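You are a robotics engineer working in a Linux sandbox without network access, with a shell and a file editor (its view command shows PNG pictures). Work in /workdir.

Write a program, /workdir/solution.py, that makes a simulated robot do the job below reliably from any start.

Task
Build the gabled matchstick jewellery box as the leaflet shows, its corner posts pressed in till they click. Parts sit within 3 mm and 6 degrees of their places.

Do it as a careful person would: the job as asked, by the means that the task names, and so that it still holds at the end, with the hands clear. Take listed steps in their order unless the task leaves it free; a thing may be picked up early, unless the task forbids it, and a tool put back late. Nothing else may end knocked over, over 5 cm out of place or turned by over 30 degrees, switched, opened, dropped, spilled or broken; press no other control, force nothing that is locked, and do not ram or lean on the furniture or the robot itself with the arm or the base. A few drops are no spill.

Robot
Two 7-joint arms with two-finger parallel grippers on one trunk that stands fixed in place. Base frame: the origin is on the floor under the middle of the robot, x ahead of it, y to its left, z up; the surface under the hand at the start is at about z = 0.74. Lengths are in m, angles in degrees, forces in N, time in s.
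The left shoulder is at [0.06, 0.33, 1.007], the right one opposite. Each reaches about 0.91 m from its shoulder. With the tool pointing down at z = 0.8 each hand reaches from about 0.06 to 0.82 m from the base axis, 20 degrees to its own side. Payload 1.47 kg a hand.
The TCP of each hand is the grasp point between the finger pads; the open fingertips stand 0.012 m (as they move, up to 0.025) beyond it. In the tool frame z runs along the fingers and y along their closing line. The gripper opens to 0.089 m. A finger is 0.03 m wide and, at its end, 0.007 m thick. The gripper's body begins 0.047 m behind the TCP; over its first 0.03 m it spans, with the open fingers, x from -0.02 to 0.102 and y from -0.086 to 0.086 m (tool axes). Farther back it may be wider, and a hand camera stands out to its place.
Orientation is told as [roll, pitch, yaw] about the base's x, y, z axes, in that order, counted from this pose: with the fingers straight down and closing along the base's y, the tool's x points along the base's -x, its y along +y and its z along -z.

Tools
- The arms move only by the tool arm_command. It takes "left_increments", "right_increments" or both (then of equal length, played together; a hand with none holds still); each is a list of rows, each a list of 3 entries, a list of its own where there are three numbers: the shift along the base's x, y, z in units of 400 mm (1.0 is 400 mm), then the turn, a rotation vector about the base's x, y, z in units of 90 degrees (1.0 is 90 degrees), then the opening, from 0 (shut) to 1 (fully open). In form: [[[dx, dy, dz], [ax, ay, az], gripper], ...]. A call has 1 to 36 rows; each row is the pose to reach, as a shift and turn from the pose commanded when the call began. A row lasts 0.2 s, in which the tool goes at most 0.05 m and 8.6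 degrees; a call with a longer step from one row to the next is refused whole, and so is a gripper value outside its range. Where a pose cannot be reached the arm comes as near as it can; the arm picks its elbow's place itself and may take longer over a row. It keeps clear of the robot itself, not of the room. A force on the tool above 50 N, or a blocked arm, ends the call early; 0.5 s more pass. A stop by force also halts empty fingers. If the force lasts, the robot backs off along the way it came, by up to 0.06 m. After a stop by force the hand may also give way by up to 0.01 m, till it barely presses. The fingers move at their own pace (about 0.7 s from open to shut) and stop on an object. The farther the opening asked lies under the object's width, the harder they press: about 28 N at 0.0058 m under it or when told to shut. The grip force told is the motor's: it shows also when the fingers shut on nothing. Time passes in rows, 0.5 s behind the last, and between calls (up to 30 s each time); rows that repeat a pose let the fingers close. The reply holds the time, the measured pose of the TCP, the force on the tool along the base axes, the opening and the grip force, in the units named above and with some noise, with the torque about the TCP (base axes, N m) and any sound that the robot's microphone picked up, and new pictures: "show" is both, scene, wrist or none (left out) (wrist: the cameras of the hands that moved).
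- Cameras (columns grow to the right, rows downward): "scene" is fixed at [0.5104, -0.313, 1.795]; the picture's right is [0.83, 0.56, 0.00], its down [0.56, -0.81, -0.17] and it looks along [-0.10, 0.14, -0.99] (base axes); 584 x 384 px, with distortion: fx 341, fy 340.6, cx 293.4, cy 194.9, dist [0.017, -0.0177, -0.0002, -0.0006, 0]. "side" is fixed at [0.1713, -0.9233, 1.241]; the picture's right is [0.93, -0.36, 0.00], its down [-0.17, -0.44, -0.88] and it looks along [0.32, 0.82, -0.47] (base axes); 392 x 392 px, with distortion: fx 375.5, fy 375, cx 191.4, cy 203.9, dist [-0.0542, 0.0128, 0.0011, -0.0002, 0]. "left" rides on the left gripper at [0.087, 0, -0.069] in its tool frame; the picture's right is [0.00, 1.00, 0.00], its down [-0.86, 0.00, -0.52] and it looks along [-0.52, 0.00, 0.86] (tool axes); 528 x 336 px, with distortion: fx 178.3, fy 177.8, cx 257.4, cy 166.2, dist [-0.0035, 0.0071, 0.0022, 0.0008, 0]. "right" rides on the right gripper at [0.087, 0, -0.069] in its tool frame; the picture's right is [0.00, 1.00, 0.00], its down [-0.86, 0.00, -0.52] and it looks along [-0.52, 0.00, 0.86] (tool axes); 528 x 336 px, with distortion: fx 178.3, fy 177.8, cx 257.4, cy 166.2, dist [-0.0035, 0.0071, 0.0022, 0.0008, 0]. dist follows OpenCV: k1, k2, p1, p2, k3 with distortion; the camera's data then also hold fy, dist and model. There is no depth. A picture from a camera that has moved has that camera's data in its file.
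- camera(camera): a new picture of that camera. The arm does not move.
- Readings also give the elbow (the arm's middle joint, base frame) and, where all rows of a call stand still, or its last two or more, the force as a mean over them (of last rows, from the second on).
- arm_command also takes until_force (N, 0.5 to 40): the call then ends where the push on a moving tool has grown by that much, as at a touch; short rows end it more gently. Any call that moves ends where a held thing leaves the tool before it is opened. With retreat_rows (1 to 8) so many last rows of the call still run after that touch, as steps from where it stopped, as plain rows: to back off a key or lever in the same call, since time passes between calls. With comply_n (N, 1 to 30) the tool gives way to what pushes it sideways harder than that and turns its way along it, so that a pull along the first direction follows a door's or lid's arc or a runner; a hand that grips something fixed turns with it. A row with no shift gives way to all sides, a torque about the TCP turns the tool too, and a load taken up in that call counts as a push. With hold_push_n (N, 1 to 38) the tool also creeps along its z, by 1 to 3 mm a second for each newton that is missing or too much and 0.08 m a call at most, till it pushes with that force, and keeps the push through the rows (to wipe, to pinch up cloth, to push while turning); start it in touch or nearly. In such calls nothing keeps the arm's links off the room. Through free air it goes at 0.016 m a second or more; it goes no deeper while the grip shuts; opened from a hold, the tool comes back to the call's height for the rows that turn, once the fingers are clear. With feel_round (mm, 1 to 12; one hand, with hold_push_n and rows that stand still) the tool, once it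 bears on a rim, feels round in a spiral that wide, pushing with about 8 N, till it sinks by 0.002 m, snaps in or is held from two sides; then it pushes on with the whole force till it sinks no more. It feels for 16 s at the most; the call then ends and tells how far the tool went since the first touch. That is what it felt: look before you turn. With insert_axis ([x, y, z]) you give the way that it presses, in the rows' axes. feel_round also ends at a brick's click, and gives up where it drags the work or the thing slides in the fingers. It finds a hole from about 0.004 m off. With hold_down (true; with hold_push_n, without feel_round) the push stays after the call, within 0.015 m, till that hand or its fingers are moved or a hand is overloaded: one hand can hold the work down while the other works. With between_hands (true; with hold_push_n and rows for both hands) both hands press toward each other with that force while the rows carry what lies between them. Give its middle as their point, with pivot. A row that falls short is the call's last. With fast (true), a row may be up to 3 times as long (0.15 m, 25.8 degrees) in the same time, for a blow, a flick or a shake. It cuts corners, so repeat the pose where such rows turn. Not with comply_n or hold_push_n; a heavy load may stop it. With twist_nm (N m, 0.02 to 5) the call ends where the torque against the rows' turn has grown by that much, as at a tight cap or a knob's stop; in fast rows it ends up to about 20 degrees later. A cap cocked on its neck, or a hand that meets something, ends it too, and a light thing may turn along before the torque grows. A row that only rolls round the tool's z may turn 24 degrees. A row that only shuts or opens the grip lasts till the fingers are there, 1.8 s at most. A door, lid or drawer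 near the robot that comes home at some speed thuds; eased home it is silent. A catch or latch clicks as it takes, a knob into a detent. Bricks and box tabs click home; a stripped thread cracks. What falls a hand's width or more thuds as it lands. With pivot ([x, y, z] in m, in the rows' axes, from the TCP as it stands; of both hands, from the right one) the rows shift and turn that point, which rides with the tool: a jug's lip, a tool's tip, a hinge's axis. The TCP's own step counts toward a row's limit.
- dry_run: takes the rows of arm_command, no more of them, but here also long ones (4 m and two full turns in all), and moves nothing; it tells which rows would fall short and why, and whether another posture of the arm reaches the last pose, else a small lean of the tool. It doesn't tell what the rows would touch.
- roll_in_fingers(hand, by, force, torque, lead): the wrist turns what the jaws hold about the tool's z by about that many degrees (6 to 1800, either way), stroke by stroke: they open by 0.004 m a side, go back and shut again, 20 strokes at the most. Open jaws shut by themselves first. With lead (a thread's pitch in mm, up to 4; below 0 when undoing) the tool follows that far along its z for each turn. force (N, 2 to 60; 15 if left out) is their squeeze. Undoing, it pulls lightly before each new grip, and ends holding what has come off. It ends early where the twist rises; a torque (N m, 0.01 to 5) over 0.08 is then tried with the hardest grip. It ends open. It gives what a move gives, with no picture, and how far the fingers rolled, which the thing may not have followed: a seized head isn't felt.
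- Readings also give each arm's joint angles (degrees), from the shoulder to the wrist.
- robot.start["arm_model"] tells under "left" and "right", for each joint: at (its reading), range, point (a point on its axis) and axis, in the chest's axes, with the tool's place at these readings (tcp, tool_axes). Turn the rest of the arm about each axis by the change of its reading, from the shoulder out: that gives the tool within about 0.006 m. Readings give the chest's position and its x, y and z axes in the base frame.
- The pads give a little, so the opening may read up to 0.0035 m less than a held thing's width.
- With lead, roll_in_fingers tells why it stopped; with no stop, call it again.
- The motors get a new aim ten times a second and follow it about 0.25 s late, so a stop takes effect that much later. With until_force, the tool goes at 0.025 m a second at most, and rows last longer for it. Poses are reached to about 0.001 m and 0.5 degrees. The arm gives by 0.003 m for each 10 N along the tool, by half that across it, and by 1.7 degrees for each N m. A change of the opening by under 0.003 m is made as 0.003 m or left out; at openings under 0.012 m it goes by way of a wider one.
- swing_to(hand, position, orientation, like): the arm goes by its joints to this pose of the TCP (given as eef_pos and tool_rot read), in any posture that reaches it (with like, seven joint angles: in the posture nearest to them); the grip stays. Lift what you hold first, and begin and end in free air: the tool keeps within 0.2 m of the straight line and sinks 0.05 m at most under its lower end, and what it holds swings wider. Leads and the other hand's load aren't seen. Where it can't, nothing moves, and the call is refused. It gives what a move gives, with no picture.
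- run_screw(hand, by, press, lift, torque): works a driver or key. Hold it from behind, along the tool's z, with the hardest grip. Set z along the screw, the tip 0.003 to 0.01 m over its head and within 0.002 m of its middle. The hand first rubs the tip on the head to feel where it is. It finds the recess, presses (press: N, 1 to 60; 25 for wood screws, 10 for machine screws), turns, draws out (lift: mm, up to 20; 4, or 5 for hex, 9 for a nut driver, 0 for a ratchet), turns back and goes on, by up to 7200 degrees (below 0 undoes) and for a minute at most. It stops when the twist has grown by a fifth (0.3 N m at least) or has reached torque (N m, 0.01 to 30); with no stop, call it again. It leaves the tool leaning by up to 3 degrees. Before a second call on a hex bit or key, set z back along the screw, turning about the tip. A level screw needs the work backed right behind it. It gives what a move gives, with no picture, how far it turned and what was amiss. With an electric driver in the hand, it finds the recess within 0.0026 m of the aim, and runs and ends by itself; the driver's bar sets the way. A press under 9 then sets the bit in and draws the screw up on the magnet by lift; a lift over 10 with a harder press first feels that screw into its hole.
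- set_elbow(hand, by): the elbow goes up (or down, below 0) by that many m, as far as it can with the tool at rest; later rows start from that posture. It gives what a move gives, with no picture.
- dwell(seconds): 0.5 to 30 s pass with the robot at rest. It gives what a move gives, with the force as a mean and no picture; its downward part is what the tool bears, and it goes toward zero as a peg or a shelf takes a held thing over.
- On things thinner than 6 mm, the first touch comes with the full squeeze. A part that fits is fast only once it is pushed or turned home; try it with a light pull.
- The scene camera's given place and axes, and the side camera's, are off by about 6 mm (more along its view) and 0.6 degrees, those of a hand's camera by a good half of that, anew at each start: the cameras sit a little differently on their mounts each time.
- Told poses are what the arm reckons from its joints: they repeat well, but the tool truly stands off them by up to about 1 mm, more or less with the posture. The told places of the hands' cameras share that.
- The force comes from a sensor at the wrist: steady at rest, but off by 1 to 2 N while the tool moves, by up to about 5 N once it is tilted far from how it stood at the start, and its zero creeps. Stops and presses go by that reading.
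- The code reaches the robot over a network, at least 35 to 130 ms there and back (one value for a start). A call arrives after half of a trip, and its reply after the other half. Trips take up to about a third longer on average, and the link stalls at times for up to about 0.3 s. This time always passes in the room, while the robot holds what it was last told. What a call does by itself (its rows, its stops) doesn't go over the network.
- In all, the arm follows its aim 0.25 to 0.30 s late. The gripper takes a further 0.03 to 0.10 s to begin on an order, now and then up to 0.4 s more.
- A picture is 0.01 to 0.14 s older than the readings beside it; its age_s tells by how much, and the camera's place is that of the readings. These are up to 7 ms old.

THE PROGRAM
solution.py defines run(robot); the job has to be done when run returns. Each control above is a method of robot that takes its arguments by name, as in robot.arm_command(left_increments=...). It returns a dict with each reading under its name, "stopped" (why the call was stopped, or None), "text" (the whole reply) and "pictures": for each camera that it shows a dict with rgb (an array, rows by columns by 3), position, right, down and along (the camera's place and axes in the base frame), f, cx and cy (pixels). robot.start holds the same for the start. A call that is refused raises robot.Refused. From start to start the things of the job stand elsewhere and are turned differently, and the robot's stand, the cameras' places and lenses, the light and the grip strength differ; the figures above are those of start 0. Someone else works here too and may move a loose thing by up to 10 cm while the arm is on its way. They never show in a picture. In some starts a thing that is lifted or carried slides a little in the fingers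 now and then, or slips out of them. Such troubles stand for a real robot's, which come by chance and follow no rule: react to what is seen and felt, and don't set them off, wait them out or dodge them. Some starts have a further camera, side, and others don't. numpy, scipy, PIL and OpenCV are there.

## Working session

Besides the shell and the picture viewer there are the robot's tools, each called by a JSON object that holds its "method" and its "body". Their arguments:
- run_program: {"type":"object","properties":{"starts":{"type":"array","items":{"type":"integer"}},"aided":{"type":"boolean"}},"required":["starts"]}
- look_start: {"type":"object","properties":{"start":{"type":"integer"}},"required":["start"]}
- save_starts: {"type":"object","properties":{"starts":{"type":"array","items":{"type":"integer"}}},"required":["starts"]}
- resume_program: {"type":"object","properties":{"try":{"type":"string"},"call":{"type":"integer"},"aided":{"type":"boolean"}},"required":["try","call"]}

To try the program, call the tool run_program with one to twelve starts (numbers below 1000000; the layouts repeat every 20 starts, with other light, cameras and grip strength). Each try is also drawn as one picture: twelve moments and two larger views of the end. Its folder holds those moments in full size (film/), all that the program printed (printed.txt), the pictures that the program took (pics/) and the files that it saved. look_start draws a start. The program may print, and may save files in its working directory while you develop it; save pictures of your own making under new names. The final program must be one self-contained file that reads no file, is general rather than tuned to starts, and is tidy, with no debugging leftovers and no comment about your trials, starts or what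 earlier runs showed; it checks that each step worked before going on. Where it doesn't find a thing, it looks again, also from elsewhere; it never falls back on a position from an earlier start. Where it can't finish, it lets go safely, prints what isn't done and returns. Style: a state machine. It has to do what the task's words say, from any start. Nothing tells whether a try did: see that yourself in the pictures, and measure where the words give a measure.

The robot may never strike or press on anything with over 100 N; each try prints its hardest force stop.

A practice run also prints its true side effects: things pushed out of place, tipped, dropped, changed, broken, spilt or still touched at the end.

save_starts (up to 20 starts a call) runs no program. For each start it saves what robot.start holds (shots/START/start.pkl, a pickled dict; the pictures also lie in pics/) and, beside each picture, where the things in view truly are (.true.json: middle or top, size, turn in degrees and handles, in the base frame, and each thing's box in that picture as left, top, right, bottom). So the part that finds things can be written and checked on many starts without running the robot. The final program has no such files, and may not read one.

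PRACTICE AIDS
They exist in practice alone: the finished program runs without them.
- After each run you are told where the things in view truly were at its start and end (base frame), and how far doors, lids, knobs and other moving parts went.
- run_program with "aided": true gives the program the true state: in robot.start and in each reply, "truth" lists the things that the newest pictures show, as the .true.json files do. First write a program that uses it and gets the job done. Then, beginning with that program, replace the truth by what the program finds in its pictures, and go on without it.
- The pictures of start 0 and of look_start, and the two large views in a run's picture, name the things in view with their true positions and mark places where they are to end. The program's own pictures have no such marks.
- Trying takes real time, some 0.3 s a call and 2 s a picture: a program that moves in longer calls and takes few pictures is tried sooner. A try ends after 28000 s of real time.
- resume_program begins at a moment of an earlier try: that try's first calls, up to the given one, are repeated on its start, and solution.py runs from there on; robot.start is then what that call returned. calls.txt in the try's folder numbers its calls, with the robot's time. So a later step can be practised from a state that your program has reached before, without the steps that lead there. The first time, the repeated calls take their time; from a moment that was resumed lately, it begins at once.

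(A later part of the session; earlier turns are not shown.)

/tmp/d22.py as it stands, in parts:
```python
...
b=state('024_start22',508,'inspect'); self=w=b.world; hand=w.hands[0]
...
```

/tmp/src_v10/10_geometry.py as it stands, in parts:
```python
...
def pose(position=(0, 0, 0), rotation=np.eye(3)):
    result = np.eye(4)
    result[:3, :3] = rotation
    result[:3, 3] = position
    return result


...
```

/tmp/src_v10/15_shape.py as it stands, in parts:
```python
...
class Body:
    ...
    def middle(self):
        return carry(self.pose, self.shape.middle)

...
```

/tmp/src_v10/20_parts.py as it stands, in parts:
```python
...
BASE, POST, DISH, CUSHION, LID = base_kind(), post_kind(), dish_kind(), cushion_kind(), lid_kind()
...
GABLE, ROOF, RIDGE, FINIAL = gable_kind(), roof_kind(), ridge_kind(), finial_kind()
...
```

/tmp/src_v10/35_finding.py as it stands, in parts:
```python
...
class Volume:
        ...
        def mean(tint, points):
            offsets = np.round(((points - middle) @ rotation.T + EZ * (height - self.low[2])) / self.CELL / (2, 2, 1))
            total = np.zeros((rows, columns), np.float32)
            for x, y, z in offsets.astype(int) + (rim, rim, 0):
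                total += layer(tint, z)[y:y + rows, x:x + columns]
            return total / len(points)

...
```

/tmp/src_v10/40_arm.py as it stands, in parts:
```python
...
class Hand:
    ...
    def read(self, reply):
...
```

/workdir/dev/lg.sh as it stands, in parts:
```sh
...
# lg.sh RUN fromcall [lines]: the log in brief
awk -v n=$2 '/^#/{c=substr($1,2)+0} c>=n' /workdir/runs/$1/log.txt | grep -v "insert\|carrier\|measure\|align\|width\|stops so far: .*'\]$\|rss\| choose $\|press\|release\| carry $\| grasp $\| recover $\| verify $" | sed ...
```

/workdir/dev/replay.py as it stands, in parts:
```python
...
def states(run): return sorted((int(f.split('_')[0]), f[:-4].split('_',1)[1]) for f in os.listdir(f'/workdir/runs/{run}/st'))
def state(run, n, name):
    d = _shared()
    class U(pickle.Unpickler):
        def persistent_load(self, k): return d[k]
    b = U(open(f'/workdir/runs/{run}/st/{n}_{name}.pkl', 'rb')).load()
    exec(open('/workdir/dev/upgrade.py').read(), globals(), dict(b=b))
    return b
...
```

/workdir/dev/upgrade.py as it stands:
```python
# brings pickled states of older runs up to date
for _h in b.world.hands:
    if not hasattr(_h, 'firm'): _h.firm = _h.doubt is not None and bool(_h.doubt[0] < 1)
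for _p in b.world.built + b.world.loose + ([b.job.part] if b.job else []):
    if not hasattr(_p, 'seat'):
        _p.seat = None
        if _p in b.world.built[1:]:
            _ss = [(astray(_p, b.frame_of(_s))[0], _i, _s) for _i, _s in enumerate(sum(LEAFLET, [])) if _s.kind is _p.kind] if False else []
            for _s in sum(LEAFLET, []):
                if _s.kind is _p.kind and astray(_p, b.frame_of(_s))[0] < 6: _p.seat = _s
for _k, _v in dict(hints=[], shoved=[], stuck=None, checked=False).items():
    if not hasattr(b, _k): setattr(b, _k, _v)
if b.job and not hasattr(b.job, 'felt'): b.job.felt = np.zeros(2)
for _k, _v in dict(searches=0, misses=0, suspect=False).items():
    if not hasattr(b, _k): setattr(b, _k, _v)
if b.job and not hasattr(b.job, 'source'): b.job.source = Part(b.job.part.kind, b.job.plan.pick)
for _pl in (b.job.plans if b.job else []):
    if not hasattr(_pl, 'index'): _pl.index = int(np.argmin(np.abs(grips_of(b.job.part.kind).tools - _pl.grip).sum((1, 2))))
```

View /workdir/runs/036_start351/film.png

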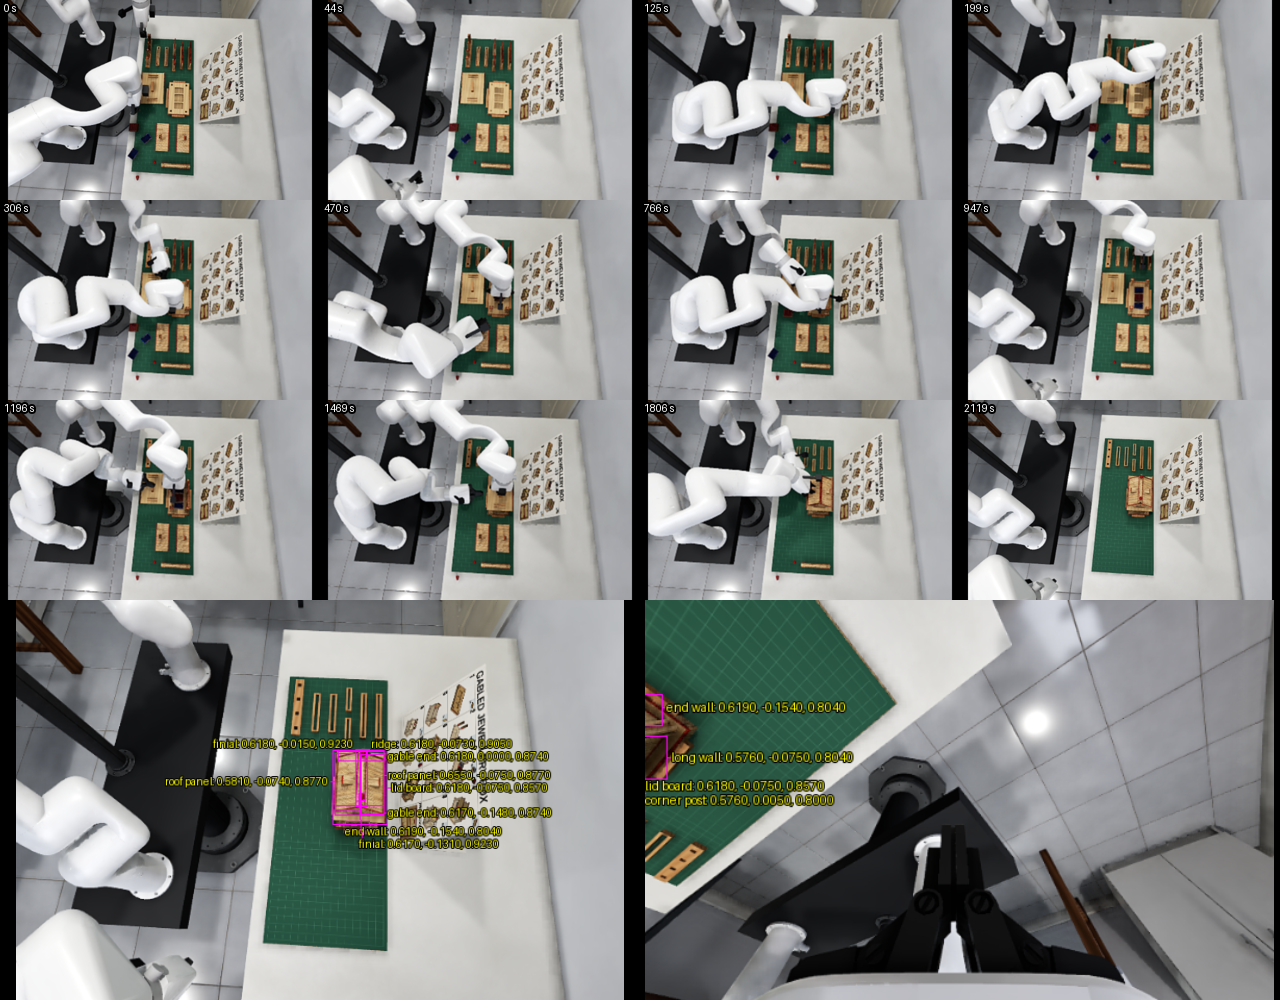

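```bash
cd /workdir && cat > /tmp/ends.py <<'EOF'
import numpy as np
# cushion, dish, dish, long, long, end, end, lid, gable, gable, roof, roof, ridge, finial, finial, post   (mm)
D={
312:"568,26 568,-22 568,72 611,25 525,25 569,105 569,-55 567,26 567,100 568,-48 530,27 605,26 567,27 567,85 568,-30 526,105",
314:"518,-25 519,-71 519,22 561,-25 476,-25 518,55 520,-105 518,-25 518,49 519,-99 481,-25 555,-25 518,-25 518,-83 517,33 476,55",
316:"519,-125 519,-77 519,-171 476,-124 561,-124 519,-45 519,-204 518,-124 518,-50 518,-199 481,-124 555,-124 518,-123 518,-181 518,-65 477,-204",
318:"618,-25 618,22 619,-72 661,-26 576,-26 618,55 620,-106 618,-26 618,48 619,-100 581,-26 656,-26 618,-26 618,32 618,-84 577,-105",
321:"669,75 669,28 669,122 712,75 626,75 670,-5 669,155 669,75 668,149 671,1 632,74 707,74 670,75 671,17 669,133 711,155",
323:"568,25 569,72 569,-22 611,25 526,25 569,105 569,-54 569,25 569,98 569,-49 607,24 532,24 570,25 570,83 570,-34 526,105",
325:"519,24 519,72 519,-22 561,25 476,24 519,104 519,-56 519,24 519,-50 519,98 481,24 556,24 519,24 519,-34 519,82 476,105",
327:"569,-25 569,-73 569,21 611,-25 526,-26 570,-105 569,55 568,-25 568,49 568,-99 531,-26 606,-24 568,-25 568,33 568,-83 527,-105",
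340:"569,-125 569,-78 569,-172 527,-125 611,-124 569,-45 569,-204 568,-124 567,-50 568,-198 531,-124 606,-123 568,-123 567,-65 568,-181 526,-45",
342:"718,-25 719,22 718,-72 676,-24 761,-25 718,56 719,-104 718,-24 718,-98 718,49 681,-25 755,-25 718,-24 718,34 719,-82 761,55",
344:"569,75 568,28 568,122 611,75 526,75 569,-6 569,155 569,75 569,149 570,1 532,75 607,75 570,74 569,132 571,17 526,-5",
346:"519,-75 518,-122 519,-28 561,-75 476,-75 519,5 518,-155 518,-75 518,-1 517,-149 480,-74 555,-74 517,-74 517,-132 517,-16 476,-155",
348:"519,26 519,72 519,-22 561,25 476,25 518,105 519,-55 519,25 519,100 519,-49 481,26 556,25 519,25 519,83 519,-33 477,-55",
349:"619,25 619,72 619,-22 661,25 576,25 619,-55 619,106 618,25 618,99 618,-49 581,26 655,25 618,24 618,-34 619,82 576,-55",
350:"619,25 619,72 618,-22 661,25 576,25 619,-55 619,105 619,25 618,99 619,-48 581,25 656,26 618,26 618,-32 618,85 661,105",
351:"618,-74 619,-121 618,-27 576,-75 661,-75 619,5 619,-154 618,-75 618,0 617,-148 581,-74 655,-75 618,-73 617,-131 618,-15 576,5",
}
NOM=np.array([(0,0),(0,47),(0,47),(42.5,0),(42.5,0),(0,80),(0,80),(0,0),(0,74),(0,74),(37.5,0),(37.5,0),(0,0),(0,58),(0,58),(42.5,80)])
names="cush dish dish long long end end lid gab gab roof roof ridge fin fin post".split()
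def devs(s):
    p=np.array([[float(v) for v in t.split(',')] for t in s.split()])
    q=p-np.sign(p-p[0])*NOM
    c=q[[0,1,2,3,4,5,6,15]].mean(0)
    return c,q-c
if __name__=="__main__":
    A=[]
    for k,s in D.items():
        c,d=devs(s); A.append(d); n=np.linalg.norm(d,axis=1)
        print(k,c.round(1),"worst",names[n.argmax()],n.max().round(1),"lid",d[7].round(1),"gab",d[8:10].mean(0).round(1),"ridge",d[12].round(1),"fin",d[13].round(1),d[14].round(1))
    A=np.array(A)
    for i in (7,8,9,10,11,12,13,14): print(names[i],A[:,i].mean(0).round(2),A[:,i].std(0).round(2))
EOF
python /tmp/ends.py; cat src/20_parts.py; ls shots | head -3; ls shots/0; python -c "
import json,glob
f=sorted(glob.glob('/workdir/shots/0/**/*true.json',recursive=True)); print(f); print(open(f[0]).read()[:900])"
```

```text
312 [568.3  25.1] worst fin 2.9 lid [-1.3  0.9] gab [-0.8  0.9] ridge [-1.3  1.9] fin [-1.3  1.9] [-0.3  2.9]
314 [518.7 -24.9] worst fin 1.7 lid [-0.7 -0.1] gab [-0.2 -0.1] ridge [-0.7 -0.1] fin [-0.7 -0.1] [-1.7 -0.1]
316 [ 518.9 -124.2] worst ridge 1.6 lid [-0.9  0.2] gab [-0.9 -0.2] ridge [-0.9  1.2] fin [-0.9  1.2] [-0.9  1.2]
318 [618.7 -25.4] worst end 1.5 lid [-0.7 -0.6] gab [-0.2 -0.6] ridge [-0.7 -0.6] fin [-0.7 -0.6] [-0.7 -0.6]
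321 [669.1  75. ] worst gab 1.9 lid [-0.1  0. ] gab [0.4 0. ] ridge [0.9 0. ] fin [1.9 0. ] [-0.1  0. ]
323 [568.7  25.1] worst fin 1.7 lid [ 0.3 -0.1] gab [ 0.3 -0.6] ridge [ 1.3 -0.1] fin [ 1.3 -0.1] [ 1.3 -1.1]
325 [518.8  24.5] worst long 0.6 lid [ 0.2 -0.5] gab [ 0.2 -0.5] ridge [ 0.2 -0.5] fin [ 0.2 -0.5] [ 0.2 -0.5]
327 [569.1 -25.4] worst roof 1.5 lid [-1.1  0.4] gab [-1.1  0.4] ridge [-1.1  0.4] fin [-1.1  0.4] [-1.1  0.4]
340 [ 568.9 -124.8] worst fin 2.6 lid [-0.9  0.8] gab [-1.4  0.8] ridge [-0.9  1.8] fin [-1.9  1.8] [-0.9  1.8]
342 [718.4 -24.6] worst roof 1.0 lid [-0.4  0.6] gab [-0.4  0.1] ridge [-0.4  0.6] fin [-0.4  0.6] [0.6 0.6]
344 [568.6  74.9] worst fin 2.4 lid [0.4 0.1] gab [0.9 0.1] ridge [ 1.4 -0.9] fin [ 0.4 -0.9] [2.4 0.1]
346 [518.6 -75. ] worst ridge 1.9 lid [-0.6  0. ] gab [-1.1  0. ] ridge [-1.6  1. ] fin [-1.6  1. ] [-1.6  1. ]
348 [518.8  25.1] worst roof 0.9 lid [ 0.2 -0.1] gab [0.2 0.4] ridge [ 0.2 -0.1] fin [ 0.2 -0.1] [ 0.2 -0.1]
349 [618.8  25.1] worst ridge 1.4 lid [-0.8 -0.1] gab [-0.8 -0.1] ridge [-0.8 -1.1] fin [-0.8 -1.1] [ 0.2 -1.1]
350 [618.7  25. ] worst fin 2.1 lid [0.3 0. ] gab [-0.2  0.5] ridge [-0.7  1. ] fin [-0.7  1. ] [-0.7  2. ]
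351 [618.6 -74.5] worst fin 2.2 lid [-0.6 -0.5] gab [-1.1  0.5] ridge [-0.6  1.5] fin [-1.6  1.5] [-0.6  1.5]
lid [-0.41  0.05] [0.55 0.42]
gab [-0.6   0.12] [0.62 0.54]
gab [-0.16  0.05] [0.95 0.51]
roof [-0.16  0.12] [0.51 0.8 ]
roof [-0.48  0.12] [0.7  0.83]
ridge [-0.35  0.37] [0.88 0.92]
fin [-0.48  0.37] [1.02 0.92]
fin [-0.23  0.49] [1.02 1.12]


# --------------------------------------------------------------------------
# The kit. Each part is drawn as it sits in the box, with y along the box.
# --------------------------------------------------------------------------

class Kind(Shape):
    """A sort of part.

    likes:   rotation vectors that, about its middle, leave it the same
    twins:   moves after which it looks much the same, but is not
    rests:   rotation vectors that lay it as it can lie, the usual way first
    pinches: where the fingers can take it: closing axis, the solid they press on, a point to aim at,
             and the frame of these if it is not the part's own
    stroke:  how far it goes straight down into its seat
    """

    def __init__(self, name, solids, likes=(), twins=(), rests=(), pinches=(), stroke=0.0, rack=None):
        super().__init__(solids, spacing=3.0)
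        self.name, self.stroke, self.rack = name, stroke, rack
        self.pinches = [(*pinch, np.eye(4))[:4] for pinch in pinches]
        self.likes = np.array([pose(self.middle - turn(v) @ self.middle, turn(v)) for v in [(0, 0, 0), *likes]])
        self.twins = np.array([np.eye(4), *twins])
        self.rests = [turn(v) for v in [(0, 0, 0), *rests]]


class Part(Body):
    def __init__(self, kind, frame):
        super().__init__(kind, frame)
        self.kind = kind
        self.vague = False
        self.seat = None

    @property
    def flat(self):
        """Whether it lies level, the usual way up."""
        return (self.pose @ self.kind.likes)[:, 2, 2].max() > 0.998

    @property
    def level(self):
        """Whether it lies level on any of its sides."""
        return max((self.pose @ self.kind.likes)[:, 2, :3].dot(rest[2]).max() for rest in self.kind.rests) > 0.998


def rack(length, slot, width, height):
    return Shape(repeated([box(length + 5, (slot, width), (0, height), BEECH),
                           box((length + 0.7, length + 5), slot, (0, height), BEECH)], 180))


def base_kind():
    body = (-16, 0)
    ends = [box(58.7, (85.2, 96.1), body, WOOD), box(37.3, (74.8, 85.2), body, WOOD),
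            box(25.5, (64.6, 74.8), body, WOOD), box(25.5, (22.4, 29.3), body, WOOD),
            box(60.3, (96.1, 97.7), (-3.5, -0.4), RED), box(60.3, (96.1, 97.7), (-16, -3.5), WOOD),
            box(58.7, (74.8, 85.2), (-16, -9.5), DARK), box(36.4, (98.3, 110.3), (-16, -7), BEECH)]
    sides = [box((25.5, 58.7), 74.8, body, WOOD), *mirrored([box((47.7, 58.7), (74.8, 85.2), body, WOOD)], 1),
             box((58.7, 60.3), 96.1, (-3.5, -0.4), RED), box((58.7, 60.3), 96.1, (-16, -3.5), WOOD),
             box((60.7, 72.6), 58.8, (-16, -7), BEECH)]
    return Kind("base", repeated(ends + sides, 180) + [box(25.5, 64.6, (-16, -10), WOOD)], likes=[EZ * 180])


def post_kind():
    corner = (3.25, 8.9)
    solids = repeated([box(corner, corner, (0, 71.3), WOOD), box(corner, corner, (71.3, 74.2), RED)], 90, 180, 270)
    solids += [box(5, 5, (0, 73.4), WALNUT), box(5, 5, (73.4, 74.4), BEECH), box(4.85, 4.85, (-7.8, 0), WALNUT),
               Solid(*[[(s, s, z), (-s, s, z), (-s, -s, z), (s, -s, z)] for s, z in ((4.85, -7.8), (3.7, -9))], WALNUT)]
    return Kind("post", solids, likes=[EZ * 90, EZ * 180, EZ * 270], rests=[EX * 90],
                pinches=[(0, box(9, 9, (0, 72), WOOD), (0, 0, 52))], stroke=9,
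                rack=Shape([box(14.3, 26, (-10, 0), BEECH)]))


def wall_kind(name, length):
    solids = [box(length, 2.5, zs, paint) for zs, paint in (((0, 3), RED), ((3, 71.6), WOOD), ((71.6, 74.6), RED))]
    face, whole = box(length, 2.5, (3, 72), WOOD), box(length, 2.5, (0, 74.6), WOOD)
    pinches = [(1, face, (x * length, 0, 58)) for x in (0, 0.3, 0.6)]
    pinches += [(1, face, (length - 8, 0, z)) for z in (37, 60)]
    pinches += [(2, whole, (0, 0, 37))]
    pinches += [(2, whole, (35, 0, 37))] if length > 40 else [(0, whole, (0, 0, z)) for z in (37, 54)]
    return Kind(name, solids, likes=[EX * 180, EY * 180, EZ * 180], rests=[EX * 90], pinches=pinches, stroke=75,
                rack=rack(length, 3.2, 9.3, 11.7))


def dish_kind():
    solids = [box(22.7, 14.7, (0, 1), WOOD), box(22.7, 14.7, (1, 8.2), BLUE)]
    for zs, paint in (((0, 20.6), WOOD), ((20.6, 23.5), BLUE)):
        solids += repeated([box((22.7, 24.9), 16.9, zs, paint), box(22.7, (14.7, 16.9), zs, paint)], 180)
    body = box(25, 17, (0, 23), WOOD)
    return Kind("dish", solids, likes=[EZ * 180], rests=[EX * 90, EY * 90, EX * 180],
                pinches=[(0, body, (0, 0, 16)), (1, body, (0, 0, 16))], stroke=10)


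def cushion_kind():
    body = box(25, 22, (0, 19.8), WALNUT)
    return Kind("cushion", [body, box(22.5, 19.5, (19.8, 22.4), VELVET)], likes=[EZ * 180],
                rests=[EX * 90, EY * 90, EX * 180], pinches=[(0, body, (0, 0, 16)), (1, body, (0, 0, 16))], stroke=10)


def lid_kind():
    handle = box(7, 27.5, (5, 32.7), BEECH)
    halves = [box((64, 65.7), 98.3, (0, 10), WOOD), box((65.7, 67.9), 98.3, (0, 8), WOOD),
              box((65.7, 67.9), 98.3, (8, 10.9), RED),
              box(30, (64.8, 68.7), (5, 12.5), BEECH), box(30, (79.1, 83), (5, 12.5), BEECH)]
    return Kind("lid", [box(64, 98.3, (0, 5), WOOD), box(39.2, 70.2, (-4, 0), WOOD), handle] + repeated(halves, 180),
                likes=[EZ * 180], rests=[EY * 155], stroke=4,
                pinches=[(0, handle, (0, 0, 20)), (2, box((62, 68), 60, (0, 10.5), WOOD), (64, 0, 5.2))])


def gable_kind():
    fan = (1.9, 4.6)
    backing = [(-56.2, 0), (56.2, 0), (56.2, 2.8), (0, 42.3), (-56.2, 2.8)]
    solids = [prism([(-63.4, 0), (63.4, 0), (63.4, 6.5), (0, 50.8), (-63.4, 6.5)], 1, fan, WOOD),
              prism(backing, 1, (-4.6, 1.9), WOOD),
              *mirrored([prism([(63.4, 6.5), (63.4, 9), (0, 53.3), (0, 50.8)], 1, fan, RED)], 0)]
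    pinches = [(1, prism(backing, 1, (-4.7, 4.7), WOOD), (x, 0, 28 - abs(x) / 3)) for x in (0, 30, -30)]
    pinches += [(2, box(8, 4.7, (0, height), WOOD), (0, 0, height / 2)) for height in (53, 42)]
    return Kind("gable", solids, twins=[placed(y=6.5, yaw=180)], rests=[EX * 90, EX * -90], pinches=pinches,
                stroke=7.5, rack=rack(63.4, 5.2, 11.3, 8.9))


def roof_kind():
    dormer = prism([(18.6, 4.9), (6.7, 21.5), (-19.5, 4.9)], 1, (-11.9, 11.9), WOOD)
    solids = [box(32.8, 74.3, (0, 4.9), WOOD), dormer, box((4.2, 7.7), 11.9, (20, 22.2), RED),
              *mirrored([box((32.8, 36.1), 74.3, (0, 4.9), RED)], 0)]
    plate = box(36, 74, (0, 4.9), WOOD)
    pinches = [(1, dormer, (3, 0, 12))] + [(0, plate, (0, y, 2.5)) for y in (0, 45, -45)]
    pinches += [(2, plate, (x, y, 2.5)) for x in (26, -26) for y in (48, -48)]
    twins = [placed(yaw=180), pose(EZ * 4.9, turn(EX * 180)), pose(EZ * 4.9, turn(EY * 180))]
    return Kind("roof panel", solids, twins=twins, rests=[EX * 166, EX * -166], pinches=pinches, stroke=9)


def ridge_kind():
    fin, blade = box(3.5, 73.6, (8.8, 24.7), WOOD), box((-7, 2.3), 73, 1.7, WOOD)
    halves = [prism([(1.5, 8.5), (9.8, 2.7), (9.8, 6.1), (1.5, 11.9)], 1, (-73.6, 73.6), WOOD),
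              prism([(9.8, 2.7), (11.8, 1.8), (11.8, 4.7), (9.8, 6.1)], 1, (-73.6, 73.6), RED),
              box((9.5, 9.8), 0.15, (0.3, 0.6), WOOD), cone((2.5, 2.5), (24.7, 34.7), BEECH, (0, 58))]
    pinches = [(0, fin, (0, y, 19)) for y in (0, 30)]
    pinches += [(2, blade, (-3, y, 0), pose((9.8, 0, 4), turn(EY * 35))) for y in (30, -30)]
    return Kind("ridge", [fin] + repeated(halves, 180), likes=[EZ * 180], rests=[EY * 107], pinches=pinches, stroke=6)


def finial_kind():
    outline = [(7.9, 0), (7.9, 10.6), (5.7, 14.3), (6.1, 16.9), (1, 23)]
    solids = [cone(*zip(*pair), RED) for pair in zip(outline, outline[1:])]
    return Kind("finial", solids, likes=[EZ * yaw for yaw in range(15, 360, 15)], rests=[EX * 90],
                pinches=[(1, box(2, 7.8, (1, 10.6), RED), (0, 0, 7)), (2, box(2, 2, (0, 23), RED), (0, 0, 11.5))],
                stroke=10)


BASE, POST, DISH, CUSHION, LID = base_kind(), post_kind(), dish_kind(), cushion_kind(), lid_kind()
LONG_WALL, END_WALL = wall_kind("long wall", 74.4), wall_kind("end wall", 36.9)
GABLE, ROOF, RIDGE, FINIAL = gable_kind(), roof_kind(), ridge_kind(), finial_kind()


class Seat:
    """The place of a part on the part that carries it."""

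    def __init__(self, kind, carrier, place):
        self.kind, self.carrier, self.place = kind, carrier, place

    @property
    def step(self):
        return next(number for number, seats in enumerate(LEAFLET) if self in seats)


def pair(kind, carrier, place):
    return [Seat(kind, carrier, placed(yaw=yaw) @ place) for yaw in (0, 180)]


LEAFLET = (pair(POST, BASE, placed(42.5, 80)) + pair(POST, BASE, placed(42.5, -80)),
           pair(DISH, BASE, placed(0, 47, -10)) + [Seat(CUSHION, BASE, placed(0, 0, -10))],
           pair(LONG_WALL, BASE, placed(42.5, 0, 0, 90)),
           pair(END_WALL, BASE, placed(0, 80)),
           [Seat(LID, BASE, placed(z=75))],
           pair(GABLE, LID, placed(0, 73.9, 5)),
           pair(ROOF, LID, pose((30.5, 0, 26.3), turn(EY * 35))),
           [Seat(RIDGE, LID, placed(z=44.9))],
           pair(FINIAL, RIDGE, placed(0, 58, 24.7)))

TABLE_HEIGHT, BOARD_HEIGHT = 740.0, 751.0
PLAIN_BOARD = Shape([box(160, 410, (-1, 0), GREEN), box(160, 410, (-11, -1), WOOD)], spacing=8.0)
BOARD = Shape(PLAIN_BOARD.solids, [[(x, -400, 0), (x, 400, 0)] for x in range(-150, 151, 20)]
              + [[(-150, y, 0), (150, y, 0)] for y in range(-400, 401, 20)], spacing=8.0)
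TABLE_TOP = Shape([box((-200, 600), 620, (-40, -11), TABLE)])
LEAFLET_SPACE = Shape([prism([(190, 0), (190, 20), (330, 260), (480, 260), (480, 0)], 1, (-400, 400), NOTHING)])
OFF_TABLE = Shape([box((-700, -195), 1000, (-11, 20), NOTHING),
                   *mirrored([box(700, (590, 1000), (-11, 20), NOTHING)], 1)])
UNSEEN_SPACE = Shape([box(220, 480, (0, 100), NOTHING)])


0
1
10
pics
start.pkl
['/workdir/shots/0/pics/000_left.true.json', '/workdir/shots/0/pics/000_right.true.json', '/workdir/shots/0/pics/000_scene.true.json', '/workdir/shots/0/pics/000_side.true.json']
{"time_s": 0.0, "things": [{"name": "ring cushion", "centre": [0.393, -0.268, 0.763], "size": [0.044, 0.05, 0.024], "yaw": 94.0, "tilt": 0, "foot_top_z": [0.751, 0.774], "box": [52, 103, 93, 130]}, {"name": "earring dish", "centre": [0.375, -0.364, 0.763], "size": [0.034, 0.05, 0.024], "yaw": -22.0, "tilt": 0, "foot_top_z": [0.751, 0.775], "box": [-5, 94, 43, 121]}, {"name": "earring dish", "centre": [0.34, -0.436, 0.763], "size": [0.034, 0.05, 0.024], "yaw": 144.0, "tilt": 0, "foot_top_z": [0.751, 0.775], "box": [-17, 85, -6, 105]}, {"name": "long wall", "centre": [0.627, 0.145, 0.788], "size": [0.149, 0.005, 0.075], "yaw": -90.0, "tilt": 0, "foot_top_z": [0.751, 0.826], "box": [231, 199, 289, 214]}, {"name": "long wall", "centre": [0.58, 0.145, 0.788], "size": [0.149, 0.005, 0.075], "yaw": -90.0, "tilt": 0, "foot_top_z": [0.751, 0.826], "box": [230, 183, 291, 200]}, {"name": "end wall"
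```

```bash
cd /workdir && cat dev/trace.py; ls runs | sed 's/_start.*//' | uniq -c | tail -12; for d in runs/034_start*; do echo == $d; awk '/approach ridge/{c=1} /approach finial/{c=0} c' $d/log.txt | sed -e 's/np.float64//g' -e 's/  */ /g' | grep "measure\|verify ridge\|approach\|insert h" | awk '/insert h/{l=$0;next} {if(l){print l;l=""}; print}' | cut -c1-175; done
```

```text
# ---- development only ----
import time, pickle, os, sys
np.set_printoptions(precision=2, suppress=True, linewidth=200)
_T0 = time.time(); _N = [0]; _LOG = open('log.txt', 'w', buffering=1); _CALLS = [0]
def LOG(*a): print(*a, file=_LOG)
def _extra(text):
    return [l for l in text.split('\n') if not any(k in l for k in ('_eef_pos', '_tool_rot', '_contact_force', '_moment', '_width', '_grasp_force', '_joint angles', '_elbow', 'chest ', 'clock:', 'joints allow', 'mean force'))]
def _overlay(view, matches, part, scale=3):
    im = cv2.resize(view.rgb.astype(np.uint8)[:, :, ::-1], None, fx=scale, fy=scale, interpolation=cv2.INTER_CUBIC)
    for m in matches:
        if m['view'] is not view: continue
        r, _, P = misfit(m); pl = view.project(P)[0]
        a = (view.pixels(pl) + 0.5) * scale - 0.5
        for p, w, rr in zip(a, m['weight'], r):
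            col = (255, 0, 255) if w < 0.3 else ((255, 255, 0) if m['body'] is not part else (0, 255, 0)) if abs(rr) < 0.9 else (0, 255, 255)
            cv2.circle(im, tuple(np.round(p * 16).astype(int)), 16, col, -1, cv2.LINE_AA, 4)
    c = view.pixels(view.project(part.middle)[0]) * scale
    x0 = int(np.clip(c[0] - 300, 0, im.shape[1] - 600)); y0 = int(np.clip(c[1] - 250, 0, im.shape[0] - 500))
    return im[y0:y0 + 500, x0:x0 + 600]
def _save(tag, views, matches, part):
    _N[0] += 1
    name = '%03d_%s.jpg' % (_N[0], tag); cv2.imwrite(name, np.hstack([_overlay(v, matches, part) for v in views])); return name
_TRUTH = {}
_NAMES = {'cushion': 'ring cushion', 'dish': 'earring dish', 'lid': 'lid board', 'gable': 'gable end', 'post': 'corner post'}
def _true(part):
    ts = [t for t in _TRUTH.get('last', []) if t['name'] == _NAMES.get(part.kind.name, part.kind.name)]
    if not ts: return ''
    t = min(ts, key=lambda t: np.linalg.norm(np.array(t['centre']) * 1000 - part.middle))
    if np.linalg.norm(np.array(t['centre']) * 1000 - part.middle) > 40: return ''
    return 'true-seen %s tilt %s' % ((np.array(t['centre']) * 1000 - part.middle).round(1), t['tilt'])
def TRACE(tag, *a):
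    B = _TRUTH['builder']
    if isinstance(tag, Kind):
        if a[1] > 0.4 and 'VERBOSE' in globals(): LOG('      find', tag.name, 'merit %.2f share %.2f gain %.2f' % a[:3], a[3].middle.round(1), 'up', a[3].pose[2, :3])
    elif tag in ('pick', 'verify'):
        views, part, share, ref, col = a
        ms = [m for m in (match_edges(v, part, B.world.scene + v.hands, 2, 3) for v in views) if m]
        LOG('   ', tag, part.kind.name, 'share %.2f col %.2f' % (share, col), 'off', part.middle - carry(ref, part.kind.middle), turn_of(part.pose[:3, :3] @ ref[:3, :3].T), 'shift', B.job.hand.seen[:3, 3] - B.job.hand.tool[:3, 3], _true(part), _save(tag, views, ms, part))
    elif tag == 'measure':
        views, part, ms, slide = a; job = B.job
        LOG('    measure', 'share %.2f n %d' % support(ms, part), 'slide', slide.step.round(1), 'off', part.middle - carry(job.goal, part.kind.middle), turn_of(part.pose[:3, :3] @ job.goal[:3, :3].T), _true(part), _save(tag, views, ms, part))
    elif tag == 'insert':
        h = a[0]
        LOG('    insert h %.2f' % a[1], 'F', h.force, 'M', (h.wrench - h.zero)[3:], 'lat', ((h.seen @ h.in_hand)[:3, 3] - B.job.goal[:3, 3])[:2])
    elif tag == 'closed':
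        LOG('    closed w %.1f' % a[0].width, 'F', a[0].force, 'before', step_of(a[1]), 'after', step_of(a[2]))
    else:
        LOG('   ', tag, *a)
class _Spy:
    def __init__(self, robot): self._r = robot; self.start = robot.start; self.Refused = robot.Refused
    def __getattr__(self, name):
        f = getattr(self._r, name)
        def call(**k):
            try: r = f(**k)
            except self._r.Refused as e:
                LOG('      REFUSED', name, str(e)[:200]); raise
            _CALLS[0] += 1
            if name == 'swing_to' and np.abs(np.array(r[k['hand'] + '_joint angles']) - k['like']).max() > 15: LOG('      #%d SWINGDEV' % _CALLS[0], k['hand'], np.round(k['like']), np.round(r[k['hand'] + '_joint angles']))
            if r.get('truth'): _TRUTH['last'] = r['truth']
            ex = _extra(r['text']) if name != 'camera' else ''
            if ex or r['stopped']: LOG('      #%d' % _CALLS[0], name, (r['stopped'] or '')[:70], str([e for e in ex if e != r['stopped']])[:200])
            return r
        return call
def _shared():
    d = {k: v for k, v in globals().items() if isinstance(v, Shape)}
    d.update({'rack_' + k: v.rack for k, v in list(d.items()) if isinstance(v, Kind) and v.rack})
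    d.update({'seat%d_%d' % (i, j): s for i, st in enumerate(LEAFLET) for j, s in enumerate(st)})
    d.update({'class_' + k: v for k, v in globals().items() if isinstance(v, type) and v.__module__ == Builder.__module__})
    d['robot'] = _TRUTH['robot']
    return d
def _dump(b, name):
    ids = {id(v): k for k, v in _shared().items()}
    class P(pickle.Pickler):
        def persistent_id(self, o): return ids.get(id(o))
    for h in b.world.hands: h.reply = {k: h.reply[k] for k in ('text', 'stopped')}
    b.truth = _TRUTH.get('last', [])
    os.makedirs('st', exist_ok=True)
    with open('st/%d_%s.pkl' % (_CALLS[0], name), 'wb') as f: P(f).dump(b)
def _load(path):
    d = _shared()
    class U(pickle.Unpickler):
        def persistent_load(self, k): return d[k]
    return U(open(path, 'rb')).load()
def _wrap(name):
    f = getattr(Builder, name)
    def g(self):
        j = self.job
        info = ''
        if name == 'approach':
            ln = lambda t: np.degrees(np.arccos(np.clip(-t[2, 2], -1, 1)))
            info = '%s %s cost %.1f lean %.0f/%.0f w %.0f open %.0f/%.0f at %s to %s' % (j.part.kind.name, j.hand.name, j.plan.cost, ln(j.plan.pick @ j.plan.grip), ln(j.plan.put @ j.plan.grip), j.plan.width, j.plan.pick_opening, j.plan.put_opening, j.part.middle.round(0), j.goal[:3, 3].round(0))
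        if name == 'align': info = 'watchers %d' % len(j.watchers)
        if name == 'approach' and len(j.plans) > 1: info += ' RELAY'
        if name == 'approach' and j.seat is None: info += ' STOP'
        LOG('#%d %.0fs' % (_CALLS[0], time.time() - _T0), name, info)
        _dump(self, name)
        try: return f(self)
        except Hitch as e:
            LOG('    HITCH', e); raise
        except Exception:
            import traceback; LOG('    CRASH', traceback.format_exc()); raise
    g.__name__ = name
    setattr(Builder, name, g)
for _n in 'survey search lay_aside drag shove check inspect choose approach grasp hand_over abandon carry align enter insert press release verify finish recover give_up'.split():
    if hasattr(Builder, _n): _wrap(_n)
def run(robot):
    _TRUTH['robot'] = _Spy(robot)
    if 'RESUME' in globals():
        b = _load(RESUME); exec(open('/workdir/dev/upgrade.py').read(), globals(), dict(b=b)); n, state = os.path.basename(RESUME)[:-4].split('_', 1)
        _CALLS[0] = int(n); real = getattr(b, state)
        def first():
            del b.survey
            return real
        b.survey = first
    else:
        b = Builder(_TRUTH['robot'])
    _TRUTH['builder'] = b
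    if 'SETUP' in globals(): SETUP(b)
    b.run()
    LOG('END #%d %.0fs' % (_CALLS[0], time.time() - _T0), 'left', [s.kind.name for st in b.steps for s in st])
    print('END #%d %.0fs' % (_CALLS[0], time.time() - _T0), 'hitches', b.hitches, 'left', len([s for st in b.steps for s in st]))
      1 025
      1 026
      8 027
      8 028
      8 029
      8 030
      8 031
      2 032
      1 033
      8 034
      8 035
      8 036
== runs/034_start162
#919 2542s approach ridge right cost 5.9 lean 20/20 w 7 open 23/23 at [ 712. -394. 768.] to [717. -27. 887.]
 measure share 0.73 n 448 slide [ 0. 0.4 0.1 0.1 -0.2 0. ] off [ 0.57 0.4 27.97] [ 0.04 0.08 -0.16] true-seen [0.1 1. 0.1] tilt 0 071_measure.jpg
 measure share 0.73 n 372 slide [-0.2 0.3 1. 0.1 -0. 0. ] off [0.41 0.38 7.53] [0.3 0.1 0.39] true-seen [-0.7 1. 0.6] tilt 0 072_measure.jpg
 insert h -0.38 F [-0.5 -0.4 3.2] M [0.05 0.02 0.05] lat [ 0.32 -0.17]
 verify ridge share 0.68 col 0.00 off [ 0.58 -0.07 0.08] [-0.3 0.72 -0.03] shift [-0.4 0.46 0.29] true-seen [0.1 0.4 0.1] tilt 0 073_verify.jpg
== runs/034_start163
#950 2646s approach ridge right cost 2.4 lean 0/0 w 7 open 23/23 at [ 608. -347. 768.] to [569. 24. 887.]
 measure share 0.75 n 464 slide [ 0.2 0.4 -0.6 0.2 -0.1 0.2] off [ 0.42 0.26 28.41] [ 0.03 0.36 -0.03] true-seen [-0.6 0.6 -0.1] tilt 0 074_measure.jpg
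 measure share 0.58 n 338 slide [-0. 0.8 -0.5 0.2 0.1 0.1] off [ 0.55 -0.07 8.81] [-0.19 0.15 -0.02] true-seen [-0.7 -0.1 -0.3] tilt 0 075_measure.jpg
 insert h 0.91 F [0. 0.2 2.8] M [-0.08 0.04 -0.02] lat [ 0.39 -0.46]
 verify ridge share 0.70 col 0.00 off [ 0.08 -0.54 1. ] [-0.21 -0.72 0.13] shift [0.12 0.61 0.36] true-seen [-0.2 0.4 -0.5] tilt 0 076_verify.jpg
== runs/034_start165
#865 2504s approach ridge right cost 2.3 lean 0/0 w 7 open 23/23 at [ 562. -345. 768.] to [518. 25. 888.]
 measure share 0.74 n 464 slide [ 0.1 -0.2 -0.4 -0.1 -0.1 -0. ] off [ 0.17 1.22 27.92] [-0.23 -0.24 0.12] true-seen [-0.1 0. 0.1] tilt 0 069_measure.jpg
 measure share 0.60 n 355 slide [ 0.6 -0.2 0. -0.1 -0.1 0. ] off [ 0.4 -0.1 8.8] [0.12 0.25 0.07] true-seen [-0.1 0.5 -0.8] tilt 0 070_measure.jpg
 insert h 0.40 F [-0.3 0.4 2.6] M [-0.09 -0.01 -0.02] lat [0.49 0.08]
 verify ridge share 0.73 col 0.00 off [0.11 0.12 0.68] [-0.12 -0.45 0.05] shift [-0.75 0.06 0.42] true-seen [ 0.2 0.3 -0.7] tilt 0 071_verify.jpg
== runs/034_start168
#959 2799s approach ridge right cost 2.3 lean 0/0 w 7 open 23/23 at [ 513. -344. 768.] to [518. 26. 887.]
 measure share 0.75 n 431 slide [-0.5 0.7 -0.2 -0.1 -0.1 0.1] off [-0.08 -0.18 26.65] [-0.1 -0.22 0.05] true-seen [-0.4 -0.5 -0.5] tilt 0 072_measure.jpg
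 measure share 0.74 n 393 slide [-0.2 0.7 -0.4 -0. -0.3 0. ] off [-0.17 0.18 8.71] [-0.19 -0.22 0.02] true-seen [-0.3 0.2 0.4] tilt 0 073_measure.jpg
 insert h 0.20 F [-0.1 -0.5 5.5] M [-0.07 0.04 -0.03] lat [-0.02 0.07]
 verify ridge share 0.79 col 0.00 off [-0.25 0.11 0.63] [-0.28 -0.33 -0.04] shift [-0.71 0.35 0.12] true-seen [-0.2 0.3 -0.6] tilt 0 074_verify.jpg
== runs/034_start169
#950 2714s approach ridge right cost 2.4 lean 0/0 w 7 open 23/23 at [ 613. -343. 768.] to [619. 25. 887.]
 measure share 0.78 n 502 slide [ 0.1 1.4 -0.1 -0.1 -0.3 0.2] off [ 0.73 -0.73 27.63] [-0.25 -0.26 -0.18] true-seen [-1.1 1.1 -0.4] tilt 0 077_measure.jpg
 measure share 0.66 n 412 slide [ 0. 1.2 -0.3 -0. -0.1 0.2] off [-0. 0.37 9.17] [ 0.27 0.15 -0.21] true-seen [-1.2 0.9 0. ] tilt 0 078_measure.jpg
 insert h 0.77 F [-0.3 0.3 2.3] M [ 0.03 -0.04 0.04] lat [0.24 0.68]
 verify ridge share 0.59 col 0.00 off [0.19 0.31 0.76] [ 0.07 0.26 -0.01] shift [-0.1 -0.92 0.47] true-seen [-1.4 1. -0.6] tilt 0 079_verify.jpg
== runs/034_start170
#869 2415s approach ridge right cost 2.5 lean 0/0 w 7 open 23/23 at [ 633. -350. 768.] to [619. 24. 887.]
 measure share 0.80 n 482 slide [-0.1 0.7 -0.4 0. -0.1 0.2] off [-0.69 0.36 26.68] [ 0.16 0.06 -0.25] true-seen [0. 0.5 0.7] tilt 1 067_measure.jpg
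 measure share 0.65 n 374 slide [-0.3 0.6 -0.6 0.1 -0.4 0.2] off [-0.13 0.06 8.75] [-0.04 0.26 -0.18] true-seen [-0.6 0.6 0.7] tilt 0 068_measure.jpg
 insert h 0.75 F [0.3 0.4 2.5] M [-0.18 0. 0.02] lat [ 0.07 -0.25]
 verify ridge share 0.70 col 0.00 off [0.29 0.1 0.4 ] [-0.54 -0.62 0.05] shift [-0.61 1.29 -0.38] true-seen [-0. -0.4 0. ] tilt 0 069_verify.jpg
== runs/034_start173
#838 2224s approach ridge right cost 5.6 lean 20/20 w 7 open 23/23 at [ 716. -257. 768.] to [668. 75. 887.]
 measure share 0.64 n 380 slide [-0.2 1.1 -0.1 -0. -0.3 0. ] off [ 0.34 0.51 28.76] [-0.34 0.05 -0.34] true-seen [-0.7 0.8 -0.5] tilt 0 067_measure.jpg
 measure share 0.71 n 376 slide [-0.4 1. 0.4 -0.1 -0.2 0. ] off [-0.22 0.03 8.09] [0.31 0.1 0.13] true-seen [-0.2 0.2 0.2] tilt 0 068_measure.jpg
 insert h 0.47 F [ 0.6 -0.1 2.7] M [-0.1 -0.01 0.05] lat [ 0.47 -0.1 ]
 verify ridge share 0.79 col 0.00 off [ 0.48 -0.61 0.06] [-0.2 0.03 0.03] shift [-0.92 0.87 0.61] true-seen [-0.9 -0.2 0.2] tilt 0 069_verify.jpg
== runs/034_start199
#1047 3189s approach ridge right cost 2.4 lean 0/0 w 7 open 23/23 at [ 613. -343. 768.] to [619. 24. 888.]
 measure share 0.57 n 375 slide [-0. 0.7 -0. 0. -0. -0. ] off [-0.47 0.37 27.18] [ 0.12 -0.43 0. ] true-seen [-0.3 -0.7 -0.3] tilt 0 078_measure.jpg
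 measure share 0.69 n 419 slide [-0.3 0.7 0.5 -0.2 -0.6 -0. ] off [-0.32 0.01 7.82] [-0.56 -0.03 -0.04] true-seen [ 0.5 -0.4 0.1] tilt 0 079_measure.jpg
 insert h 0.62 F [0.1 0.1 1.6] M [-0.13 0.06 -0.01] lat [ 0.55 -0.04]
 verify ridge share 0.72 col 0.00 off [-0.47 -0.07 0.41] [-0.52 -0.66 0. ] shift [-1.24 0.5 0.58] true-seen [-0.3 -0.3 -0.5] tilt 0 080_verify.jpg
```

```bash
cd /workdir && cat /tmp/case.py | head -40; for r in 027 029 030 031 034; do for d in runs/${r}_start*; do echo $d $(ls $d/st 2>/dev/null | grep finish) $(tail -1 $d/printed.txt); done; done; ls runs/034_start162/pics | tail -4
```

```text
exec(open('/workdir/dev/replay.py').read())
def survey_views(run,n):
    """state after the survey at call n, with its calibrated views"""
    sts=states(run); k=[i for i,s in enumerate(sts) if s==(n,'survey')][0]
    end=[s for s in sts[k+1:] if s[0]>n][0]
    b=state(run,*end); w=b.world
    fs=[f for c,f in shots(run).items() if n<c<=end[0] and 'scene' not in f]
    views={h:[] for h in w.hands}
    for f in fs:
        hs,vs=views_at(b,[f]); views[hs[0]].append(vs[0])
    for h in w.hands:
        for v in views[h]: v.hands=[Body(gripper(0).from_camera, v.told@inverse(h.camera))]
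    return b, w.calibrate(views)
def inspect_views(run,n):
    sts=states(run); k=[i for i,s in enumerate(sts) if s==(n,'inspect')][0]
    end=[s for s in sts[k+1:] if s[0]>n][0]
    b=state(run,*end); w=b.world; vs=[]
    for c,f in shots(run).items():
        if n<c<=end[0] and 'scene' not in f:
            (h,),(v,)=views_at(b,[f]); v.hands=[Body(gripper(0).from_camera, v.told@inverse(h.camera))]; vs.append(v)
    w.locate(vs); return b,vs
def crop(v,p,r=60,s=4):
    c=v.pixels(v.project(np.array(p,float))[0]); x,y=np.clip(c-r,0,np.array(v.rgb.shape[1::-1])-2*r).astype(int)
    return cv2.resize(v.rgb[y:y+2*r,x:x+2*r].astype(np.uint8)[:,:,::-1],None,fx=s,fy=s,interpolation=cv2.INTER_CUBIC)
runs/027_start41 1194_finish.pkl END #1196 3136s hitches 9 left 0
runs/027_start42 2032_finish.pkl END #2034 6240s hitches 28 left 7
runs/027_start44 2634_finish.pkl END #2637 7519s hitches 28 left 3
runs/027_start46 1350_finish.pkl END #1352 3443s hitches 14 left 0
runs/027_start50 1209_finish.pkl END #1211 2997s hitches 11 left 0
runs/027_start53 2198_finish.pkl END #2200 6398s hitches 30 left 4
runs/027_start56 1803_finish.pkl END #1804 4791s hitches 20 left 0
runs/027_start58 1295_finish.pkl END #1297 3344s hitches 11 left 0
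runs/029_start108 1045_finish.pkl END #1047 2889s hitches 1 left 0
runs/029_start109 1200_finish.pkl END #1202 3289s hitches 1 left 0
runs/029_start110 1090_finish.pkl END #1092 2954s hitches 0 left 0
runs/029_start111 1082_finish.pkl END #1083 2824s hitches 0 left 0
runs/029_start112 1123_finish.pkl END #1125 3269s hitches 0 left 0
runs/029_start114 1101_finish.pkl END #1103 3152s hitches 0 left 0
runs/029_start115 1312_finish.pkl END #1313 3539s hitches 3 left 0
runs/029_start116 1262_finish.pkl END #1263 3642s hitches 1 left 0
runs/030_start60 1867_finish.pkl END #1869 6228s hitches 6 left 3
runs/030_start63 849_finish.pkl END #851 3227s hitches 2 left 13
runs/030_start65 1373_finish.pkl END #1376 7261s hitches 21 left 13
runs/030_start67 761_finish.pkl END #774 2600s hitches 4 left 14
runs/030_start69 1166_finish.pkl END #1168 3417s hitches 1 left 0
runs/030_start71 613_finish.pkl END #615 2086s hitches 1 left 16
runs/030_start77 1575_finish.pkl END #1577 6762s hitches 28 left 13
runs/030_start78 1606_finish.pkl END #1607 5904s hitches 5 left 11
runs/031_start120 1196_finish.pkl END #1197 3142s hitches 4 left 0
runs/031_start121 1456_finish.pkl END #1458 4572s hitches 3 left 0
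runs/031_start124 1049_finish.pkl END #1058 3094s hitches 60 left 10
runs/031_start126 1282_finish.pkl END #1284 3777s hitches 5 left 0
runs/031_start127 3370_finish.pkl END #3373 15948s hitches 27 left 6
runs/031_start131 1603_finish.pkl END #1605 4960s hitches 6 left 0
runs/031_start135 1006_finish.pkl END #1011 2856s hitches 60 left 7
runs/031_start139 1637_finish.pkl END #1638 6015s hitches 5 left 3
runs/034_start162 1117_finish.pkl END #1119 3046s hitches 1 left 0
runs/034_start163 1146_finish.pkl END #1148 3112s hitches 1 left 0
runs/034_start165 1055_finish.pkl END #1057 3033s hitches 0 left 0
runs/034_start168 1138_finish.pkl END #1140 3204s hitches 2 left 0
runs/034_start169 1135_finish.pkl END #1137 3155s hitches 0 left 0
runs/034_start170 1068_finish.pkl END #1070 2895s hitches 0 left 0
runs/034_start173 1031_finish.pkl END #1033 2740s hitches 0 left 0
runs/034_start199 1465_finish.pkl END #1467 4281s hitches 2 left 0
977_left.json
977_left.png
992_right.json
992_right.png
```

```bash
cd /workdir && cat dev/replay.py | head -50; cat > /tmp/stack.py <<'EOF'
exec(open('/workdir/dev/replay.py').read())
import glob
rows=[]
for d in sorted(sum([glob.glob(f'/workdir/runs/{r}_start*') for r in ('027','029','030','031','034')],[])):
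    if not open(d+'/printed.txt').read().strip().endswith('left 0'): continue
    run=os.path.basename(d); sts=states(run)
    try: b=state(run,*sts[-1])
    except Exception as e: print(run,'cannot load',e); continue
    T={}
    for t in b.truth: T.setdefault(t['name'],[]).append(np.array(t['centre'])*1000)
    if 'finial' not in T: print(run,'no truth',list(T)); continue
    base=b.world.built[0].pose[:3,3]
    c=np.array([np.round((base[0]-18.6)/50)*50+18.6, np.round((base[1]-25)/50)*50+25])
    out={}
    for name,kind,nom in (('lid board',LID,(0,0)),('gable end',GABLE,(0,74)),('roof panel',ROOF,(37.5,0)),('ridge',RIDGE,(0,0)),('finial',FINIAL,(0,58))):
        tr=[p[:2]-c-np.sign(p[:2]-c)*nom for p in T.get(name,[])]
        es=[p.middle[:2]-base[:2]-np.sign(p.middle[:2]-base[:2])*nom for p in b.world.built if p.kind is kind]
        out[name]=(np.mean(tr,0) if tr else np.full(2,np.nan),np.mean(es,0),max([np.linalg.norm(t) for t in tr],default=np.nan))
    print(run[:13].ljust(13),'base',(base[:2]-c).round(1),*[f"{k[:4]} {v[0].round(1)} est {v[1].round(1)}" for k,v in out.items() if k in('lid board','ridge','finial')],'max',round(out['finial'][2],1))
    rows.append([np.r_[v[0],v[1]] for v in out.values()])
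R=np.array(rows)
for i,n in enumerate('lid gable roof ridge finial'.split()):
    print(n,'true',np.nanmean(R[:,i,:2],0).round(2),np.nanstd(R[:,i,:2],0).round(2),'est',R[:,i,2:].mean(0).round(2),R[:,i,2:].std(0).round(2),'err',np.nanstd(R[:,i,:2]-R[:,i,2:],0).round(2))
EOF
python /tmp/stack.py
```

```text
# offline access to the states and pictures of a dev run
exec(open('/workdir/dev/core.py').read())
import os
class FakeRobot:
    class Refused(Exception): pass
def _shared():
    d = {k: v for k, v in globals().items() if isinstance(v, Shape)}
    d.update({'rack_' + k: v.rack for k, v in list(d.items()) if isinstance(v, Kind) and v.rack})
    d.update({'seat%d_%d' % (i, j): s for i, st in enumerate(LEAFLET) for j, s in enumerate(st)})
    d.update({'class_' + k: v for k, v in globals().items() if isinstance(v, type)})
    d['robot'] = FakeRobot()
    return d
def states(run): return sorted((int(f.split('_')[0]), f[:-4].split('_',1)[1]) for f in os.listdir(f'/workdir/runs/{run}/st'))
def state(run, n, name):
    d = _shared()
    class U(pickle.Unpickler):
        def persistent_load(self, k): return d[k]
    b = U(open(f'/workdir/runs/{run}/st/{n}_{name}.pkl', 'rb')).load()
    exec(open('/workdir/dev/upgrade.py').read(), globals(), dict(b=b))
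    return b
def shots(run):
    fs=[f for f in sorted(glob.glob(f'/workdir/runs/{run}/pics/*.png'),key=lambda f:int(os.path.basename(f).split('_')[0])) if '/000_' not in f]
    cam=[int(l.split()[0]) for l in open(f'/workdir/runs/{run}/calls.txt') if l.split()[-1]=='camera']
    return dict(zip(cam[-len(fs):],fs))
def views_at(b, files):
    w=b.world; vs=[]
    for f in files:
        h=[h for h in w.hands if h.name in f][0]
        v=View(loadpic(f),h.mount); h.tool=v.told@inverse(h.camera); vs.append((h,v))
    for h,v in vs:
        v.hands=[Body(gripper(g.width).from_camera if g is h else gripper(g.width),g.tool) for g in w.hands]
    return [h for h,v in vs],[v for h,v in vs]Traceback (most recent call last):
  File "/tmp/stack.py", line 10, in <module>
    for t in b.truth: T.setdefault(t['name'],[]).append(np.array(t['centre'])*1000)
             ^^^^^^^
AttributeError: 'Builder' object has no attribute 'truth'
```

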